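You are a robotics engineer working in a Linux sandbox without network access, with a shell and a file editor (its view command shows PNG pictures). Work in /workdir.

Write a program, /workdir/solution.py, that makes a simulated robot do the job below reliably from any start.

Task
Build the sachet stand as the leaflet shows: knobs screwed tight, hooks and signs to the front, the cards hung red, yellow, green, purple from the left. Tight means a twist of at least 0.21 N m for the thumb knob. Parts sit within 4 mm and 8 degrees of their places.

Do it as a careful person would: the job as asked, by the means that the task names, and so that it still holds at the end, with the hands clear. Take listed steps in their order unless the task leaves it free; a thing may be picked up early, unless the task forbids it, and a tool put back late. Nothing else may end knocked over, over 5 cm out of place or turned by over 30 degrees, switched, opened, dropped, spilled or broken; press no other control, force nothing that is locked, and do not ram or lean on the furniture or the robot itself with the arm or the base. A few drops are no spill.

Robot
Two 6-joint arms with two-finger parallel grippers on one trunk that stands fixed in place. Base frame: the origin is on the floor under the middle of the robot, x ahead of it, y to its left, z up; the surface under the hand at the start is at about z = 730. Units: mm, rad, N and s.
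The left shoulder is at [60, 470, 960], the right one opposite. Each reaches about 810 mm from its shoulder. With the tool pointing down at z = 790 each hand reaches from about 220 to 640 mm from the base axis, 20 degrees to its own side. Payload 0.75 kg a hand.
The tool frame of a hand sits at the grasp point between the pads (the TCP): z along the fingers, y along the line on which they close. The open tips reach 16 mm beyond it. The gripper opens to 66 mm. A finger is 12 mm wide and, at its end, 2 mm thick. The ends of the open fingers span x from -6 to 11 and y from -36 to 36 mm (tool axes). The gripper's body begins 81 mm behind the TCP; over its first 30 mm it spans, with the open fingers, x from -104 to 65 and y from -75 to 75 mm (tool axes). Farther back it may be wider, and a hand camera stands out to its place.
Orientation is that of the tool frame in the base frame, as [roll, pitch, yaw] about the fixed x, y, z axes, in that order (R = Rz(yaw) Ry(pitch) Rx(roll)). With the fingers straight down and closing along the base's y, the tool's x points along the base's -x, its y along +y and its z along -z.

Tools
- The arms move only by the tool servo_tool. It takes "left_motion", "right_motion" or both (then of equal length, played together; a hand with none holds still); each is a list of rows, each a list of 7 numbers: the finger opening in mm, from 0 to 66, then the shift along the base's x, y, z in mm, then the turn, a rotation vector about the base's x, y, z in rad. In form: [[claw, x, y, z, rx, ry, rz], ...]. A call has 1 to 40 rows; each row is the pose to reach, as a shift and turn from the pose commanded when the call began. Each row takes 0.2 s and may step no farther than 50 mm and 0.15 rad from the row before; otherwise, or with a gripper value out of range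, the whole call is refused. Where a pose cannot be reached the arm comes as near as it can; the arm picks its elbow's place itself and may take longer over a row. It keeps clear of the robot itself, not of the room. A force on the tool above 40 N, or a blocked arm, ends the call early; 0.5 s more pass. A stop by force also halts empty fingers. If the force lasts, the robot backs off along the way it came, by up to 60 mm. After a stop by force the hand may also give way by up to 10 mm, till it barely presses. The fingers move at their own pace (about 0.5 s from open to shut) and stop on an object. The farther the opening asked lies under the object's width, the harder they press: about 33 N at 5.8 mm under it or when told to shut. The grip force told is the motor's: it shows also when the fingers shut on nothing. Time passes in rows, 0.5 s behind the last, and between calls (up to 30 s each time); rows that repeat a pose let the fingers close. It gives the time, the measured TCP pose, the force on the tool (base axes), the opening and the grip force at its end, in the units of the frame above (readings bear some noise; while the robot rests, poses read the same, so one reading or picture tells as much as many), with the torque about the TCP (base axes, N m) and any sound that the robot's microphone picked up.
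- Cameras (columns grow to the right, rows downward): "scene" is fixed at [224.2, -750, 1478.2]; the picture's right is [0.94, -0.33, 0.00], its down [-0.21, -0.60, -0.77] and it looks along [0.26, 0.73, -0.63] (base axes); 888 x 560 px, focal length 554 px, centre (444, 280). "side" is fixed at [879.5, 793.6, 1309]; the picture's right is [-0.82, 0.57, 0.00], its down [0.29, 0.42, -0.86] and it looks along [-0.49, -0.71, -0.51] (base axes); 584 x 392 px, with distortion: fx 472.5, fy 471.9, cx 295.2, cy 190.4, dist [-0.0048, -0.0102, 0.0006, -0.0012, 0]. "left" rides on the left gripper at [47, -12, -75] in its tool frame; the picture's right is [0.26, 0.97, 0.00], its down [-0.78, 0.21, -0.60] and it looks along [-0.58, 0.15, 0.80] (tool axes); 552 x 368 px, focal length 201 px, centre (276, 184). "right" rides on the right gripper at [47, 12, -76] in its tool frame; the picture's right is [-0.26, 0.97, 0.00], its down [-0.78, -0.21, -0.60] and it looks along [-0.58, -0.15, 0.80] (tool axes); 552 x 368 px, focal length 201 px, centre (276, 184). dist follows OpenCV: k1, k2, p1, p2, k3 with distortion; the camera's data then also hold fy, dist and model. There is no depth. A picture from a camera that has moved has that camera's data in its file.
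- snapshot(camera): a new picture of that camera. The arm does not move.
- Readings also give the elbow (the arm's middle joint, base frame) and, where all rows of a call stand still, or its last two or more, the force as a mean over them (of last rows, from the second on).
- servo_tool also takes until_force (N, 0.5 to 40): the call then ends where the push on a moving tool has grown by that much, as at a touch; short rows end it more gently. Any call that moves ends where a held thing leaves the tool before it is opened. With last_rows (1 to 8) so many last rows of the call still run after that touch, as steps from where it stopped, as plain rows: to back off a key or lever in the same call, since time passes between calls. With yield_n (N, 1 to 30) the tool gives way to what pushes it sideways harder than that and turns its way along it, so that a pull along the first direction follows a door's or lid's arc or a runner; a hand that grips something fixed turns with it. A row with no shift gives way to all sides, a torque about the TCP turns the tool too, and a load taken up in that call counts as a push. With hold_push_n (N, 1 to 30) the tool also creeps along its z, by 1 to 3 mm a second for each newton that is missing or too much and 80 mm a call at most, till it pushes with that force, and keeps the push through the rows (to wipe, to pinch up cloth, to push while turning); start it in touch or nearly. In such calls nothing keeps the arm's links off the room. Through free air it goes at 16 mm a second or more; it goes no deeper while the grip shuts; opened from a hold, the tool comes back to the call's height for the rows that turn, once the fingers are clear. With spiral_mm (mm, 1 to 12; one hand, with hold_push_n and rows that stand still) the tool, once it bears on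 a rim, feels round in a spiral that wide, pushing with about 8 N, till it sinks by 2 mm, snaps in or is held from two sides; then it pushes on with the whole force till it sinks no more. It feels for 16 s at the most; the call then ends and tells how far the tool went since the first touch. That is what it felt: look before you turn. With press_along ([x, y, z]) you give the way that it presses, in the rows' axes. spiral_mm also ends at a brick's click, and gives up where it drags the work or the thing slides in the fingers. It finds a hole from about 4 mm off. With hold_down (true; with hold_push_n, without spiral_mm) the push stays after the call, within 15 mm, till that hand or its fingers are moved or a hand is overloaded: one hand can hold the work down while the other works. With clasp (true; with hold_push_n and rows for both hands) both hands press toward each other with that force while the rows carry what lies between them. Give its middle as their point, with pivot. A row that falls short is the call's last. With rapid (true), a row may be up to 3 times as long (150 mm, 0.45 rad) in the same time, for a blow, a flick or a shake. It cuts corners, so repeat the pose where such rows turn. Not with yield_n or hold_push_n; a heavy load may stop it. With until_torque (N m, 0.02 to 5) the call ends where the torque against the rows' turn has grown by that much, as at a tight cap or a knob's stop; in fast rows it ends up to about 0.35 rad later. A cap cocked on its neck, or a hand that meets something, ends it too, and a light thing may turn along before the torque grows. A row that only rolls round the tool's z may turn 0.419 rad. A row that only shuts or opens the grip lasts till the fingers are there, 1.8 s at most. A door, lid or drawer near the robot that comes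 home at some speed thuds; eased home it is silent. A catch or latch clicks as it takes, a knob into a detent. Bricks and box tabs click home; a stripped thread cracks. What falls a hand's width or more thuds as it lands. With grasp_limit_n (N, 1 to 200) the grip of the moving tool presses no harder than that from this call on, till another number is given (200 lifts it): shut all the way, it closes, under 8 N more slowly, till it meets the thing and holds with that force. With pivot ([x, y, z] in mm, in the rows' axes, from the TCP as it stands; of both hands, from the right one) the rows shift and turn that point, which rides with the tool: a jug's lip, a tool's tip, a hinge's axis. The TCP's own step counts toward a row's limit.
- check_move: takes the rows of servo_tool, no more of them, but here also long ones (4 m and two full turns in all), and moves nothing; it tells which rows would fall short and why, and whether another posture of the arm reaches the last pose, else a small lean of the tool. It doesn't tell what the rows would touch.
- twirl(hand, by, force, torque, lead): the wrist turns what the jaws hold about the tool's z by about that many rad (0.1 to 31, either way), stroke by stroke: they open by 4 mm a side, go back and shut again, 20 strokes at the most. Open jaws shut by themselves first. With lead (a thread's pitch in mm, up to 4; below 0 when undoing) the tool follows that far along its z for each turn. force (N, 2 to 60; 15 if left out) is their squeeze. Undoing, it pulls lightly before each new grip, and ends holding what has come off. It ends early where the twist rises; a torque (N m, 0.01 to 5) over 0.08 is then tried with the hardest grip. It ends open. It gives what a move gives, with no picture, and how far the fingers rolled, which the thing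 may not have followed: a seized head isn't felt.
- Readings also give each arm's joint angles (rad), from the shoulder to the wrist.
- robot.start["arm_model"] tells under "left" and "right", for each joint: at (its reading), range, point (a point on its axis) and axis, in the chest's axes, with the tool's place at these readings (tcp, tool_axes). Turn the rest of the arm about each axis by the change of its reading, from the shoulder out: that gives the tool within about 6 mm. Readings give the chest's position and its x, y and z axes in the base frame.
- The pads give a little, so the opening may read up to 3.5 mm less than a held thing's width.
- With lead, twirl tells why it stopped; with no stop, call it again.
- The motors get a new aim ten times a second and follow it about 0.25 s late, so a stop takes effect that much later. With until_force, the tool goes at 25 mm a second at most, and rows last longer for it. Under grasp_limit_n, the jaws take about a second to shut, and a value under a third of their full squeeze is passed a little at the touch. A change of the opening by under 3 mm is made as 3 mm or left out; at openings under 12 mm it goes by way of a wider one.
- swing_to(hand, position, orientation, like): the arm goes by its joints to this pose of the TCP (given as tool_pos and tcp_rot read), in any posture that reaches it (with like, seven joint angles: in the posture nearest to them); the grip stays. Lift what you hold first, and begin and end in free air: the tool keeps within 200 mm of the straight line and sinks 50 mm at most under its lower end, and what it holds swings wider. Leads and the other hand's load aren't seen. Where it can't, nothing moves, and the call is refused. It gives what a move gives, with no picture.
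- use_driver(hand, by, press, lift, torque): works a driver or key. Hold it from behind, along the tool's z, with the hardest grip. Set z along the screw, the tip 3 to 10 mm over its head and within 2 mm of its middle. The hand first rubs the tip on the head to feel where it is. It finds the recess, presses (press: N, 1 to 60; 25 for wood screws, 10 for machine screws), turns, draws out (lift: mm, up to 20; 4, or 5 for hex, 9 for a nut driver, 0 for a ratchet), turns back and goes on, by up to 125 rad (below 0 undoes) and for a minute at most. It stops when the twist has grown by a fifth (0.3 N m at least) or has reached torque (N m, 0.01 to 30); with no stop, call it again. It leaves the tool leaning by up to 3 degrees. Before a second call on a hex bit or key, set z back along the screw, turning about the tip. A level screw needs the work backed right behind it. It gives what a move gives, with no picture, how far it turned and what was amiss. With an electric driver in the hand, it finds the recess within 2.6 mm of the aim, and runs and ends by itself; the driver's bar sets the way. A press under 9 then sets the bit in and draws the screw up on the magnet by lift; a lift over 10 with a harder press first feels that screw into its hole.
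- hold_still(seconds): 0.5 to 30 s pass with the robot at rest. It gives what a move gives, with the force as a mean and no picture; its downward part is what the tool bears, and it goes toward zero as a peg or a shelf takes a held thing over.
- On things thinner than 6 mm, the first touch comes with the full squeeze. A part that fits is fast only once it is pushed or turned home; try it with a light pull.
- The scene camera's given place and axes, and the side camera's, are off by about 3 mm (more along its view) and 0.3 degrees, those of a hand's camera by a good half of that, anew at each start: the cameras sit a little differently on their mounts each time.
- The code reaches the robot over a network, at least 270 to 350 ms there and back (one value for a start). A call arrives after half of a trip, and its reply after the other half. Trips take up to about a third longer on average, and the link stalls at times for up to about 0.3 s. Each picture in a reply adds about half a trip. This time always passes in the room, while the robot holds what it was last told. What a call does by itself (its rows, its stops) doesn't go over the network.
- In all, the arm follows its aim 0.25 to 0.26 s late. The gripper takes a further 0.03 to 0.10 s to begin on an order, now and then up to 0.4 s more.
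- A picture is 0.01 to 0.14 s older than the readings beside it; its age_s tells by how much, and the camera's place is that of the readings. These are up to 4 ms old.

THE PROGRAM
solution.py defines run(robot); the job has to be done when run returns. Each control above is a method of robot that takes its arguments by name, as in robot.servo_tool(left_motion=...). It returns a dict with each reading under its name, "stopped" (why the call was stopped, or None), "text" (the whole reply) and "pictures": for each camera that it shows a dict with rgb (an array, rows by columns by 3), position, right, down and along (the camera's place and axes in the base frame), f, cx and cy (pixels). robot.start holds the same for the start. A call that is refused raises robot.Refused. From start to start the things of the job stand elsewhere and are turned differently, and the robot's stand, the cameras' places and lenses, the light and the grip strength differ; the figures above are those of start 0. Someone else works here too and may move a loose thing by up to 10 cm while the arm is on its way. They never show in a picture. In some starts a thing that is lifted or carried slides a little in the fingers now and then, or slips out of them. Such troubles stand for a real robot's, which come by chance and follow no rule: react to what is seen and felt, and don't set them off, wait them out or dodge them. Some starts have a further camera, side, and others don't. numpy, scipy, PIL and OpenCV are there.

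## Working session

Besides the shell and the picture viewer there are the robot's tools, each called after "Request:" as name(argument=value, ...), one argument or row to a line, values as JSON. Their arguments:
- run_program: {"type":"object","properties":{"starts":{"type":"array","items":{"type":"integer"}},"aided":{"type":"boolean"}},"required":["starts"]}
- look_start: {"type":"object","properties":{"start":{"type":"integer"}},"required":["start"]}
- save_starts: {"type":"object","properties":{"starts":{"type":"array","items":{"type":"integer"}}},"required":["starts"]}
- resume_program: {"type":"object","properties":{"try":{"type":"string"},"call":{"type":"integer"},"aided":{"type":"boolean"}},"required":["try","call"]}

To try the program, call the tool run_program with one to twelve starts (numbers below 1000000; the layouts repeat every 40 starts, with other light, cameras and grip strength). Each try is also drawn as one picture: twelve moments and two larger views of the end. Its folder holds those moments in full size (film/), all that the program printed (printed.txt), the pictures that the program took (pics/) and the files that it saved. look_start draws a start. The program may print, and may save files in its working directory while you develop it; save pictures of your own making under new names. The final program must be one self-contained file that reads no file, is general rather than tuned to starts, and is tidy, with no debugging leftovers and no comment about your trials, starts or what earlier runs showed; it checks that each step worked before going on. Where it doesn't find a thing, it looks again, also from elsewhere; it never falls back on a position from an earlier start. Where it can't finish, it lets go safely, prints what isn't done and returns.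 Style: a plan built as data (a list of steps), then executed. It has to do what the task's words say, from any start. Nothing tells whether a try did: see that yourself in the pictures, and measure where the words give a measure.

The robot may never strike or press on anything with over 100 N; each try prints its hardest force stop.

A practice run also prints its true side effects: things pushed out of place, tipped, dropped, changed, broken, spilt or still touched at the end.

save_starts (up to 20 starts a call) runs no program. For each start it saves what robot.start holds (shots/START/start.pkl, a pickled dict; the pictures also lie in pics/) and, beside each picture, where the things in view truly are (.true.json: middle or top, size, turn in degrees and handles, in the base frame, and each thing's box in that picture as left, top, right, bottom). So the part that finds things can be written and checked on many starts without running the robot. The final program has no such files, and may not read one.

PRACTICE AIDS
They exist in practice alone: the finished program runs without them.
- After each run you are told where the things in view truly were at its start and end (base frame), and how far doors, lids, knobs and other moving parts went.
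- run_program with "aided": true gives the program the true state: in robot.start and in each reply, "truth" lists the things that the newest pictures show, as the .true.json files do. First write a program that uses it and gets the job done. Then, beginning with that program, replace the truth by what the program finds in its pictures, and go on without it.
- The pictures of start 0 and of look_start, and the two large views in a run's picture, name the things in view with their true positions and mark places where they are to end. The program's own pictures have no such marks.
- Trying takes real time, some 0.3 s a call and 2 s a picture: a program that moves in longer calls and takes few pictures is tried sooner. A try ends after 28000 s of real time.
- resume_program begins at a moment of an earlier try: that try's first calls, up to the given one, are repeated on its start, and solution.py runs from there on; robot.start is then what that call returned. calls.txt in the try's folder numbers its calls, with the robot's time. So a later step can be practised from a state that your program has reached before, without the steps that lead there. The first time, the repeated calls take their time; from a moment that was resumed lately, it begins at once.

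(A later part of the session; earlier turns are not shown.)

```bash
cd /workdir && ls src && wc -c src/* && cat src/l_seat.py
```

```text
a_maths.py
b_kinematics.py
c_shape.py
d_parts.py
e_picture.py
f_estimate.py
g_arm.py
h_cell.py
i_find.py
j_hands.py
k_foot.py
l_seat.py
m_ways.py
n_bar.py
o_knobs.py
p_cards.py
z_job.py
  2273 src/a_maths.py
  3357 src/b_kinematics.py
  6861 src/c_shape.py
  6651 src/d_parts.py
  6251 src/e_picture.py
 18335 src/f_estimate.py
  7977 src/g_arm.py
 15641 src/h_cell.py
 24314 src/i_find.py
  3878 src/j_hands.py
 12574 src/k_foot.py
 12452 src/l_seat.py
  7850 src/m_ways.py
  2194 src/n_bar.py
  4154 src/o_knobs.py
  2670 src/p_cards.py
 11227 src/z_job.py
148659 total


# ---------------------------------------------------------------- putting a held part into its seat

@dataclass
class Seat:
    """Where a part belongs on another, and how it finds its way in. Vectors are in the part's axes.

    The part comes down tilted so that its leading corner enters first, a little inside the hole. It is then rubbed
    toward that corner of the hole and from side to side until it drops in.
    """
    on: str
    place: np.ndarray
    depth: float
    corner: tuple = (0, 0, 0)
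    tilt: tuple = (0, 0)
    inset: tuple = (0, 0)
    slide: tuple = (0, 0)
    rub: tuple = (3, 3)
    press: float = 4.0
    force: float = 7.0
    aim: float = 0.8
    dip: float = 1.5
    toll: float = 0.0
    play: tuple = (0.5, 1.5, 0.2, 1.5)
    droop: float = 0.0
    skill: str = "insert"

    def frame(self, estimate):
        return estimate.pose(self.on) @ self.place

    def approach(self, height, tilted=1.0, inset=1.0):
        """The part's pose against its seated one, with its leading corner at that height above the rim."""
        toward = np.sign(self.corner[:2])
        R = turn(tilted * rad([-self.tilt[1] * toward[1], self.tilt[0] * toward[0], 0]))
        return pose(np.r_[-inset * toward * self.inset, self.depth + height] + self.corner - R @ self.corner, R)


CREEP = np.r_[0.6, 0.1, 0.6, rad([0.15, 1.2, 0.15])]
SLIDE = np.r_[4, 0.2, 4, rad([0.5, 7, 0.5])]
SINKING = np.r_[1.5, 0.2, 4.5, rad([0.5, 2.5, 0.5])]


class Seating(FootWork):
    misses = 0

    def presume(self, name, seat):
        """Takes a part to rest in its seat, with no more doubt than its play there."""
        T = inv(self.pose(seat.on)) @ seat.frame(self.estimate) @ pose(R=Rx(rad(seat.droop)))
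        self.estimate.put(name, seat.on, T, np.zeros(6))
        self.estimate.loosen(name, spread(*seat.play), pose(seat.corner))

    def held_point(self, hand, point):
        arm = self.arms[hand]
        return apply(self.estimate.relative(arm.held, arm.tool), point)

    def offset(self, name, seat):
        """How far a part's leading corner is from its place, in the part's axes."""
        return apply(inv(seat.frame(self.estimate)) @ self.pose(name), seat.corner) - seat.corner

    def swayed(self, hand, q, point, shift):
        """Readings at which the wrist alone has moved a point of the tool sideways."""
        J = jacobian(hand, q, apply(forward(hand, q), point))[[0, 1, 5], 3:] * [[1], [1], [60]]
        return q + np.r_[0, 0, 0, np.linalg.solve(J.T @ J + 400 * np.eye(3), J.T @ np.r_[shift[:2], 0])]

    def feel_in(self, hand, seat, vigour=1.0, rounds=2.5):
        """Lands the part on the rim and rubs it about."""
        arm, frame, point = self.arms[hand], seat.frame(self.estimate), self.held_point(hand, seat.corner)
        axes, start = frame[:3, :2], self.offset(arm.held, seat)[2] - seat.depth
        drop = lambda height: arm.solve(self.tool_for(hand, frame @ seat.approach(height)))
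        path = [arm.q + drop(height) - drop(start) for height in np.linspace(start, min(start - 2, -seat.dip), 4)[1:]]
        landed = path[-1]
        path += [landed] * 2
        for share in np.linspace(0, 1, int(8 * rounds) + 1)[1:]:
            angle = 2 * np.pi * rounds * share
            shift = np.sign(seat.corner[:2]) * seat.slide * share + vigour * np.sqrt(share) * np.multiply(seat.rub, [np.cos(angle), np.sin(angle)])
            path.append(self.swayed(hand, landed, point, axes @ shift))
        path += [self.swayed(hand, landed, point, axes @ (np.sign(seat.corner[:2]) * seat.slide))] * 2
        force = np.r_[0, 0, 0, 0.4, np.linspace(0.8, 1.2, len(path) - 4)] * seat.press
        self.urge(hand, path, np.outer(force, arm.pressing(point, -Z)))

    def push_home(self, hand, seat, way, force, rock=1.5):
        """Brings the part upright over the middle of its seat, then pushes it down by that much, rocking a little."""
        arm = self.arms[hand]
        now, sunk, count = arm.true_pose(), self.sunk(hand, seat), int(way / 3) + 1
        upright = self.tool_for(hand, seat.frame(self.estimate) @ seat.approach(-sunk, 0, 0))
        path = [arm.solve(between(now, upright, share, PAD)) for share in (0.5, 1, 1)]
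        path += [arm.solve(shifted(upright, -Z * way * (i + 1) / count)) for i in range(count)]
        path += [self.swayed(hand, path[-1], PAD, shift) for shift in ring(0, 0, rock, 5)] + path[-1:]
        forces = np.r_[[0.5 * seat.press] * 3, np.linspace(seat.press, force, count), [force] * 6]
        self.urge(hand, path, np.outer(forces, arm.pressing(PAD, -Z)))

    def pads_on(self, name):
        return self.estimate.relative(self.estimate.frames[name].parent, name) @ pose(PAD)

    def call_witness(self, hand, seat):
        """Takes the idle hand's camera to where it tells most about how the held part stands to its seat."""
        arm, idle, estimate = self.arms[hand], self.arms[OTHER[hand]], self.estimate
        name, picture, point = arm.held, self.snap(hand), apply(self.pose(arm.held), seat.corner)
        seated = arm.boxes(arm.solve(self.tool_for(hand, seat.frame(estimate))), 50)
        obstacles, names = {idle.hand: np.concatenate([self.obstacles(idle.hand), seated])}, {name, *self.near(seat.on, 200)}
        outlooks = [self.easiest([o for far in (160, 230) for o in self.outlooks(idle.hand, point, far, way, far / 20)], obstacles)
                    for way in slants((35, 55, 75), 30)]
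        before, posture, options = estimate.save(), (idle.q, idle.load), []
        estimate.loosen(name, SLIDE, self.pads_on(name))
        estimate.P = prior = estimate.forecast(picture, names) + 0.05 * estimate.P
        picture.name = idle.hand
        for outlook in filter(lambda outlook: outlook.hand, outlooks):
            idle.q, estimate.P = idle.solve(outlook.pose), prior
            idle.load = gravity_load(idle.hand, idle.q)
            estimate.P = estimate.forecast(self.masked(picture), names)
            options.append((np.sqrt(np.trace(estimate.doubt(name, seat.on, seat.corner)[:3, :3])) + 0.012 * outlook.cost, outlook.pose))
        estimate.restore(before)
        (idle.q, idle.load), self.witness = posture, ()
        for _, T in sorted(options, key=cost_of)[:3]:
            with suppress(NoWay):
                self.travel(idle.hand, T)
                self.witness = (idle.hand,)
                return

    def watch(self, hand, marks, cameras=(), carried=False):
        """Looks at the surroundings of a held part, then at the part, which may have slid in the fingers."""
        name, pads = self.arms[hand].held, self.pads_on(self.arms[hand].held)
        pictures = [self.snap(camera) for camera in (*self.witness, hand, *cameras) if camera in self.grey]
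        marks = [n for n in marks if n != name]
        fits = [self.look(picture.name, marks, picture) for picture in pictures]
        shares = [fit.share for fit in fits if sum(fit.counts.values()) > 150]
        if shares and max(shares) < 0.45:
            raise Lost(marks[0])
        self.estimate.loosen(name, CREEP, pads)
        down = -self.arms[hand].true_pose()[2, :3]
        sunk = Suspicion(SINKING, pads @ pose(R=Ry(np.arctan2(down[0], down[2]))), 10 * Z, 0.02 if self.misses else 0.06)
        slid = Suspicion(SLIDE, pads, margin=0.05 if self.misses else 0.1)
        self.suspect(pictures[:len(self.witness) + 1], name, [slid, sunk] if carried else [slid])
        for picture in pictures:
            self.look(picture.name, [name], picture)
        return pictures

    def hover(self, hand, seat, height, marks, error=(0, 0)):
        """Holds the part just above the rim, as well aimed as the joints allow."""
        arm = self.arms[hand]
        for first in (True, False, False):
            self.watch(hand, marks, ("scene", "side") * (first and not self.witness), first)
            goal = self.tool_for(hand, seat.frame(self.estimate) @ seat.approach(height) @ pose((*error, 0)))
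            point, within = self.held_point(hand, seat.corner), tolerance(seat.aim, 2.5, 0.9)
            if arm.fewest_joints(goal, point, within)[1] < 1.4:
                return
            self.settle(hand, goal, within, point, 3)

    def sunk(self, hand, seat):
        return seat.depth - self.offset(self.arms[hand].held, seat)[2]

    def lift(self, hand, snug, beyond=12.0):
        """Raises the held part; while it is still snug in a seat, in short pulls, so that it does not wedge."""
        arm = self.arms[hand]
        start, last, rock, up = arm.true_pose(), -9.0, 1.0, self.pose(arm.held)[:3, 2]
        up = up if snug and angle_between(up, Z) < 6 else Z
        for _ in range(int(snug / 12) + 8):
            risen = arm.true_pose()[2, 3] - start[2, 3]
            if risen > snug - 4:
                if risen < snug + beyond - 6:
                    clear = self.line(hand, shifted(start, max(snug + 6, risen + 6) * up), 8)
                    far = arm.solve(within_reach(hand, shifted(start, max(snug + beyond, risen + 12) * up), 600))
                    self.follow(hand, clear + [far] * bool(joint_room(far) > 0))
                return
            rock, last = (1.0 if risen > last + 3 else min(rock + 1.5, 6)), risen
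            path = self.line(hand, shifted(start, (risen + (14 if rock == 1 else 8)) * up), 4)
            path += path[-1:] * 4 * (rock > 1)
            path = [self.swayed(hand, q, PAD, shift) for q, shift in zip(path, ring(0, 0, rock, len(path)))] + path[-1:]
            self.urge(hand, path, arm.pressing(PAD, (0.5 + rock) * Z))
        self.rest(hand)
        raise Trouble(f"the {arm.held} is stuck")

    def press_in(self, hand, seat):
        """Pushes a part that has found its seat all the way home; tells whether it got there."""
        slow = 0
        while slow < (3 if self.sunk(hand, seat) > 5 else 1) and self.sunk(hand, seat) > 0.5:
            before = self.sunk(hand, seat)
            way = np.clip(seat.depth - before, 1, 4 if slow else 5 if before < 4 else 8 if before < 20 else 14)
            self.push_home(hand, seat, way, seat.force, 1.5 + 1.5 * slow)
            if self.sunk(hand, seat) > seat.depth - 2.5:
                return True
            slow = slow + 1 if self.sunk(hand, seat) < before + 2.5 else 0
        return False

    def insert(self, hand, seat):
        """Puts the held part into its seat, or lifts it out and tries again, aiming ever wider round the seat."""
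        self.travel(hand, self.tool_for(hand, seat.frame(self.estimate) @ seat.approach(20)))
        self.call_witness(hand, seat)
        marks = self.near(seat.on, 200)
        for _ in range(6):
            wide = np.clip(self.misses - 1, 0, 8) ** 0.5
            self.hover(hand, seat, 5, marks, wide * np.array([np.cos(2.4 * self.misses), np.sin(2.4 * self.misses)]))
            self.feel_in(hand, seat, 1 + 0.4 * min(self.misses, 3))
            if self.press_in(hand, seat):
                self.rest(hand)
                self.watch(hand, marks)
                if self.sunk(hand, seat) > max(seat.depth - 4, 0.4 * seat.depth):
                    return
            self.misses += 1
            self.lift(hand, self.sunk(hand, seat))
        raise Trouble(f"the {self.arms[hand].held} does not go in")

    def set_down(self, hand, seat):
        """Lowers the held part onto a flat place until it bears on it."""
        arm = self.arms[hand]
        self.travel(hand, self.tool_for(hand, seat.frame(self.estimate) @ seat.approach(20)))
        self.watch(hand, self.near(arm.held), ("scene", "side"), True)
        self.urge(hand, self.line(hand, self.tool_for(hand, seat.frame(self.estimate) @ seat.approach(-2)), 4))
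        self.rest(hand)

    def sits(self, name, seat):
        return bool(np.all(np.abs(self.offset(name, seat)) < 3.5 + 2 * spread(*seat.play)[:3]))

    def let_go(self, hand, seat):
        """Leaves the held part in its seat, and sees that it sits there."""
        self.fingers(hand, min(self.arms[hand].gap + 17, 66))
        name = self.release(hand, seat.on)
        self.presume(name, seat)
        self.back_off(hand, name)
        pictures = [self.snap(camera) for camera in (hand, *self.witness)]
        self.verify(pictures, name, self.near(name, 200), spread(4, 5))
        self.witness, self.misses = (), 0
        if not self.sits(name, seat):
            raise Trouble(f"the {name} does not sit in its place")
        self.presume(name, seat)
        for picture in pictures:
            self.look(picture.name, [name], picture)
```

```bash
cd /workdir && cat src/p_cards.py src/z_job.py
```

```text
# ---------------------------------------------------------------- the cards

HANG_Y, HANGING, THREADING, TUG = -36.0, 137.7, 128.0, 14.0


class Wire(Seat):
    """A card's seat on a hook: it hangs plumb, halfway along the wire."""

    def frame(self, estimate):
        hole = apply(estimate.pose(self.on), self.place[:3, 3])
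        return flat(*hole[:2], hole[2] - HANGING, yaw_of(estimate.pose("bar")))

    def approach(self, height, *_):
        return pose((0, WIRE[2, 1] - HANG_Y - height - 6, WIRE[2, 2] - WIRE[1, 2] + HANGING - THREADING))


def card_seat(hook, y=HANG_Y):
    place = pose((0, y, np.interp(y, WIRE[::-1, 1], WIRE[::-1, 2])))
    return Wire(hook, place, 0, (0, 0, HANGING), play=(3, 2, 1, 6), skill="hang")


class CardWork(KnobWork):
    def on_wire(self, hand, hook, y, rise=HANGING - THREADING):
        """The tool's pose with the held card at that place along a hook's wire, raised so that the wire is in mid hole."""
        return self.tool_for(hand, shifted(card_seat(hook, y).frame(self.estimate), rise * Z))

    def hang(self, hand, seat):
        """Runs the card's hole along the wire from its tip, then draws the card down: the wire has to stop it."""
        hook, tip, marks = seat.on, WIRE[2, 1], self.near(seat.on, 200)
        self.travel(hand, self.on_wire(hand, hook, tip - 28))
        self.call_witness(hand, seat)
        cameras = () if self.witness else ("scene", "side")
        self.watch(hand, marks, cameras, True)
        self.slide(hand, self.on_wire(hand, hook, tip - 10), 6)
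        for _ in range(3):
            self.watch(hand, marks, (), True)
            goal, point = self.on_wire(hand, hook, tip - 10), self.held_point(hand, (0, 0, THREADING))
            within = tolerance(1.8, 4, 3, axis=self.pose("bar")[:3, 1])
            if self.arms[hand].fewest_joints(goal, point, within)[1] < 1.3:
                break
            self.settle(hand, goal, within, point, 3)
        self.follow(hand, [self.arms[hand].solve(self.on_wire(hand, hook, y)) for y in np.linspace(tip - 4, HANG_Y, 9)])
        self.urge(hand, self.line(hand, self.on_wire(hand, hook, HANG_Y, -TUG), 4))
        drop = -self.offset(self.arms[hand].held, seat)[2]
        self.rest(hand)
        if drop > 0.55 * TUG or drop < -0.6 * TUG:
            self.unhang(hand, hook)
            raise Trouble("the wire has missed the card's hole")

    def unhang(self, hand, hook):
        now = apply(self.estimate.relative(self.arms[hand].held, hook), (0, 0, THREADING))[1]
        places = np.r_[now, np.arange(now, WIRE[2, 1] - 28, -5)]
        self.follow(hand, [self.arms[hand].solve(self.on_wire(hand, hook, y)) for y in places])


# ---------------------------------------------------------------- the job

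LEFT, RIGHT, ATTEMPTS = 0, 1, 12
SIGN_SEATS = {"plate": PLATE_SEAT, "header": Seat("bar", pose((0, SLOT_Y, 4)), 10, (75, 0, 0), (1.5, 0), (2.5, 0), (6, 0), (0, 8))}


@dataclass
class Errand:
    """A part on its way: the hand and the grip that carry it, and the seat that it goes to next."""
    name: str
    hand: str
    grip: int
    seat: Seat
    tries: int = 0


class Job(CardWork):
    def __init__(self, robot):
        super().__init__(robot)
        self.fitted, self.seats, self.shunned, self.errand = {}, {}, [], None
        self.step, self.placed_by, self.again = None, {}, []

    def spare(self, kind):
        return [n for n in self.things() if kind_of(n) == kind and n not in self.fitted.values()]

    def unsettle(self):
        """Whatever was touched may have given way a little; the frame sways in its sockets and the hooks rock in their holes."""
        for name, seat in self.seats.items():
            if kind_of(name) == "hook":
                self.presume(name, seat)
        for name in BASES:
            self.estimate.loosen(name, spread(0.5, 0, 0, 0.15))
        if "bar" in self.fitted:
            self.estimate.loosen("bar", spread(1.5, 0.1, 0.1, 0.3))
            for side in (LEFT, RIGHT):
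                self.estimate.loosen(self.fitted["post", side], spread(0, 0.4, 0, 0), pose(POST_LENGTH * Z))

    def hook_under(self, name):
        parent = self.estimate.frames[name].parent
        return parent if parent and kind_of(parent) == "hook" else None

    def freed(self, name):
        """The pose in which a part has come free of where it is."""
        if self.hook_under(name):
            return self.pose(name) @ card_seat(self.hook_under(name)).approach(22)
        return shifted(self.pose(name), (KINDS[kind_of(name)].snug + 8) * Z)

    def pick_up(self, names, goals, relays):
        """Takes the part that has the easiest way."""
        ways = {n: self.way_for(n, self.freed(n), goals, relays, self.shunned) for n in ([self.errand.name] if self.errand else names)}
        name = min(ways, key=lambda n: ways[n][0])
        if ways[name][0] == np.inf:
            raise Trouble(f"no hand can take the {name} to its place")
        (hand, number, seat), kind, hook = ways[name][1][0], KINDS[kind_of(name)], self.hook_under(name)
        self.errand = Errand(name, hand, number, seat)
        self.shunned.append((name, hand, number))
        self.park(OTHER[hand])
        self.unsettle()
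        self.take(hand, name, kind.grips[number])
        if hook:
            self.unhang(hand, hook)
        else:
            self.lift(hand, kind.snug, 25)

    def handiest(self, hand, seats):
        """The seat that suits the arm best with the part as it is held, if any does."""
        arm, obstacles = self.arms[hand], self.obstacles(hand, [OTHER[hand]])
        strains = [sum(self.strain(hand, self.tool_for(hand, seat.frame(self.estimate) @ seat.approach(height)), arm.gap + 16, obstacles)
                       for height in (10, 24)) for seat in seats]
        return seats[int(np.argmin(strains))] if min(strains, default=np.inf) < np.inf else None

    def bring(self, role, names, goals, relays=lambda name: []):
        """Takes one of these parts to one of the goals. It goes on from wherever an earlier attempt left the part.

        A part that will not go into its seat is left somewhere else, to be taken with another grip.
        """
        for _ in range(6):
            if len(self.free_hands()) == 2:
                self.pick_up(names, goals, relays)
            errand = self.errand
            errand.tries += 1
            if errand.tries > 2:
                errand.seat, errand.tries = self.handiest(errand.hand, relays(errand.name)) or errand.seat, 1
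                self.shunned += [(errand.name, errand.hand, errand.grip)] * 2
            self.unsettle()
            getattr(self, errand.seat.skill)(errand.hand, errand.seat)
            self.let_go(errand.hand, errand.seat)
            if any(errand.seat.on == goal.on and np.allclose(errand.seat.place, goal.place) for goal in goals):
                self.fitted[role], self.seats[errand.name], self.errand = errand.name, errand.seat, None
                self.placed_by[errand.name], self.shunned = self.step, []
                return
        raise Trouble(f"the {self.errand.name} does not get to its place")

    def vacant(self, seats):
        """Those of the seats that hold no part."""
        parts = np.array([self.pose(n)[:3, 3] for n in self.things() if n not in BASES])
        return [seat for seat in seats if norm(parts - seat.frame(self.estimate)[:3, 3], axis=1).min() > 14]

    def fit_sign(self, name):
        self.bring(name, [name], [SIGN_SEATS[name]])

    def fit_post(self, side):
        self.bring(("post", side), self.spare("post"), socket_seats(side), lambda name: self.vacant(socket_seats(LEFT) * side))

    def fit_bar(self):
        self.bring("bar", ["bar"], [stud_seat(SOCKETS[RIGHT][0])], self.free_places)
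        for side in (LEFT, RIGHT):
            post = self.fitted["post", side]
            R = self.estimate.relative(post, "bar")[:3, :3]
            self.estimate.put(post, "bar", pose((SOCKETS[side][0], 0, 0), R) @ pose(-POST_LENGTH * Z), np.zeros(6))
            self.estimate.loosen(post, spread(0.4, 0.8, 0.2, 1.5), pose(POST_LENGTH * Z))

    def fit_knob(self, side):
        self.bring(("knob", side), self.spare("knob"), knob_seats(self.fitted["post", side]), lambda name: self.vacant(KNOB_PERCHES))

    def tighten(self, side):
        self.unsettle()
        self.screw(self.fitted["knob", side])

    def fit_hook(self, number):
        *holes, goal = [hole_seat("bar", x, HOOK_Y, BAR_THICKNESS) for x in HOOK_HOLES[:number + 1]]
        holes += [hole_seat("left tray", *guess.base[:3, 3]) for guess in HOOK_RACK]
        self.bring(("hook", number), self.spare("hook"), [goal], lambda name: self.vacant(holes) + self.side_places(name))

    def side_places(self, name):
        """Other places for a hook that lies on its side."""
        rise = self.pose(name)[2, 0]
        return self.free_places(name, Ry(-np.sign(rise) * np.pi / 2)) if abs(rise) > 0.7 else []

    def fit_card(self, number):
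        goal, *hooks = [card_seat(self.fitted["hook", n]) for n in range(number, 4)]
        self.bring(("card", number), [COLOURS[number] + " card"], [goal], lambda name: self.vacant(hooks))

    def inspect(self):
        """Looks the stand over. For a part that has left its seat, the step that put it there is to be done again."""
        self.unsettle()
        self.look_afresh()
        middle = apply(self.pose("bar"), (0, -20, -40))
        self.view(middle, 300, [self.view(middle, 300, (), HANDS, X - Z)], HANDS, X - Z)
        loose = [name for name in self.seats if kind_of(name) in ("plate", "hook", "card", "header")]
        for name in [name for name in loose if self.borne_out(name, self.views[-2:]) < -1.5]:
            self.refind(name)
            if not self.sits(name, self.seats[name]):
                self.fitted = {role: other for role, other in self.fitted.items() if other != name}
                self.again.append(self.placed_by[name])
                del self.seats[name]

    def clear_hands(self):
        for hand in HANDS:
            self.park(hand)

    def withdraw(self, hand):
        """Takes the strain off a hand and draws it back from whatever it is near."""
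        arm = self.arms[hand]
        self.rest(hand)
        if not arm.held and arm.opening == 0:
            self.fingers(hand, float(np.clip(arm.gap + 16, 20, 66)))
        for _ in range(3 if arm.held == "bar" else 1):
            if self.clearance(hand, [arm.q], self.obstacles(hand))[0] > 12:
                return
            if not arm.held:
                self.slide(hand, backed(arm.true_pose(), 40))
            elif kind_of(arm.held) == "card":
                self.slide(hand, shifted(arm.true_pose(), -45 * self.pose(arm.held)[:3, 1]))
            else:
                self.lift(hand, KINDS[kind_of(arm.held)].snug)

    def recover(self, trouble):
        for hand in HANDS:
            self.withdraw(hand)
        self.witness = ()
        self.look_afresh()
        if isinstance(trouble, Lost):
            self.refind(trouble.name)

    def put_aside(self, hand):
        """Sets the held part down on the free place that suits the arm best."""
        name = self.arms[hand].held
        seat = self.handiest(hand, self.free_places(name))
        if seat:
            self.set_down(hand, seat)
            self.fingers(hand, min(self.arms[hand].gap + 16, 66))
            self.release(hand, None)
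            self.back_off(hand, name)

    def stand_down(self):
        """Lets go and takes the hands clear, as far as that can be done."""
        for action, hand in product((self.withdraw, self.put_aside, self.park), HANDS):
            if action != self.put_aside or self.arms[hand].held:
                with suppress(Trouble, self.robot.Refused):
                    action(hand)

    def carry_out(self, step):
        """Tries a step until it has worked; tells whether it has."""
        self.step, trouble = step, None
        for _ in range(ATTEMPTS):
            try:
                if trouble:
                    self.recover(trouble)
                self.roll_call(self.snap("scene"))
                step.action(self, *step.arguments)
                return True
            except (Trouble, self.robot.Refused) as error:
                trouble = error
                print(f"{step.title}: {error}")
        return False


@dataclass
class Step:
    title: str
    action: callable
    arguments: tuple = ()


SIDES = {"right": RIGHT, "left": LEFT}
PLAN = [
    Step("find the trays and the foot", Job.find_bases),
    Step("find the parts on the right tray", Job.survey_right_tray),
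    Step("find the parts on the left tray", Job.survey_left_tray),
    Step("bring the foot within reach", Job.bring_foot),
    Step("put the price plate into its holder", Job.fit_sign, ("plate",)),
    *(Step(f"stand the {word} post in its socket", Job.fit_post, (side,)) for word, side in SIDES.items()),
    Step("lay the cross bar on the posts", Job.fit_bar),
    *(step for word, side in SIDES.items() for step in (Step(f"set the {word} knob on its stud", Job.fit_knob, (side,)),
                                                        Step(f"screw the {word} knob tight", Job.tighten, (side,)))),
    *(Step(f"put a hook into hole {number + 1}", Job.fit_hook, (number,)) for number in (3, 2, 1, 0)),
    *(Step(f"hang the {colour} card", Job.fit_card, (number,)) for number, colour in enumerate(COLOURS)),
    Step("put the header into the bar's slot", Job.fit_sign, ("header",)),
    Step("look the stand over", Job.inspect),
    Step("take the hands clear", Job.clear_hands)]


def run(robot):
    job, steps = Job(robot), list(PLAN)
    while steps and job.carry_out(steps[0]):
        steps, job.again = sorted(job.again, key=PLAN.index) + steps[1:], []
    if steps:
        job.stand_down()
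        print("Not done:", "; ".join(step.title for step in steps))
    else:
        print("The stand is built.")
```

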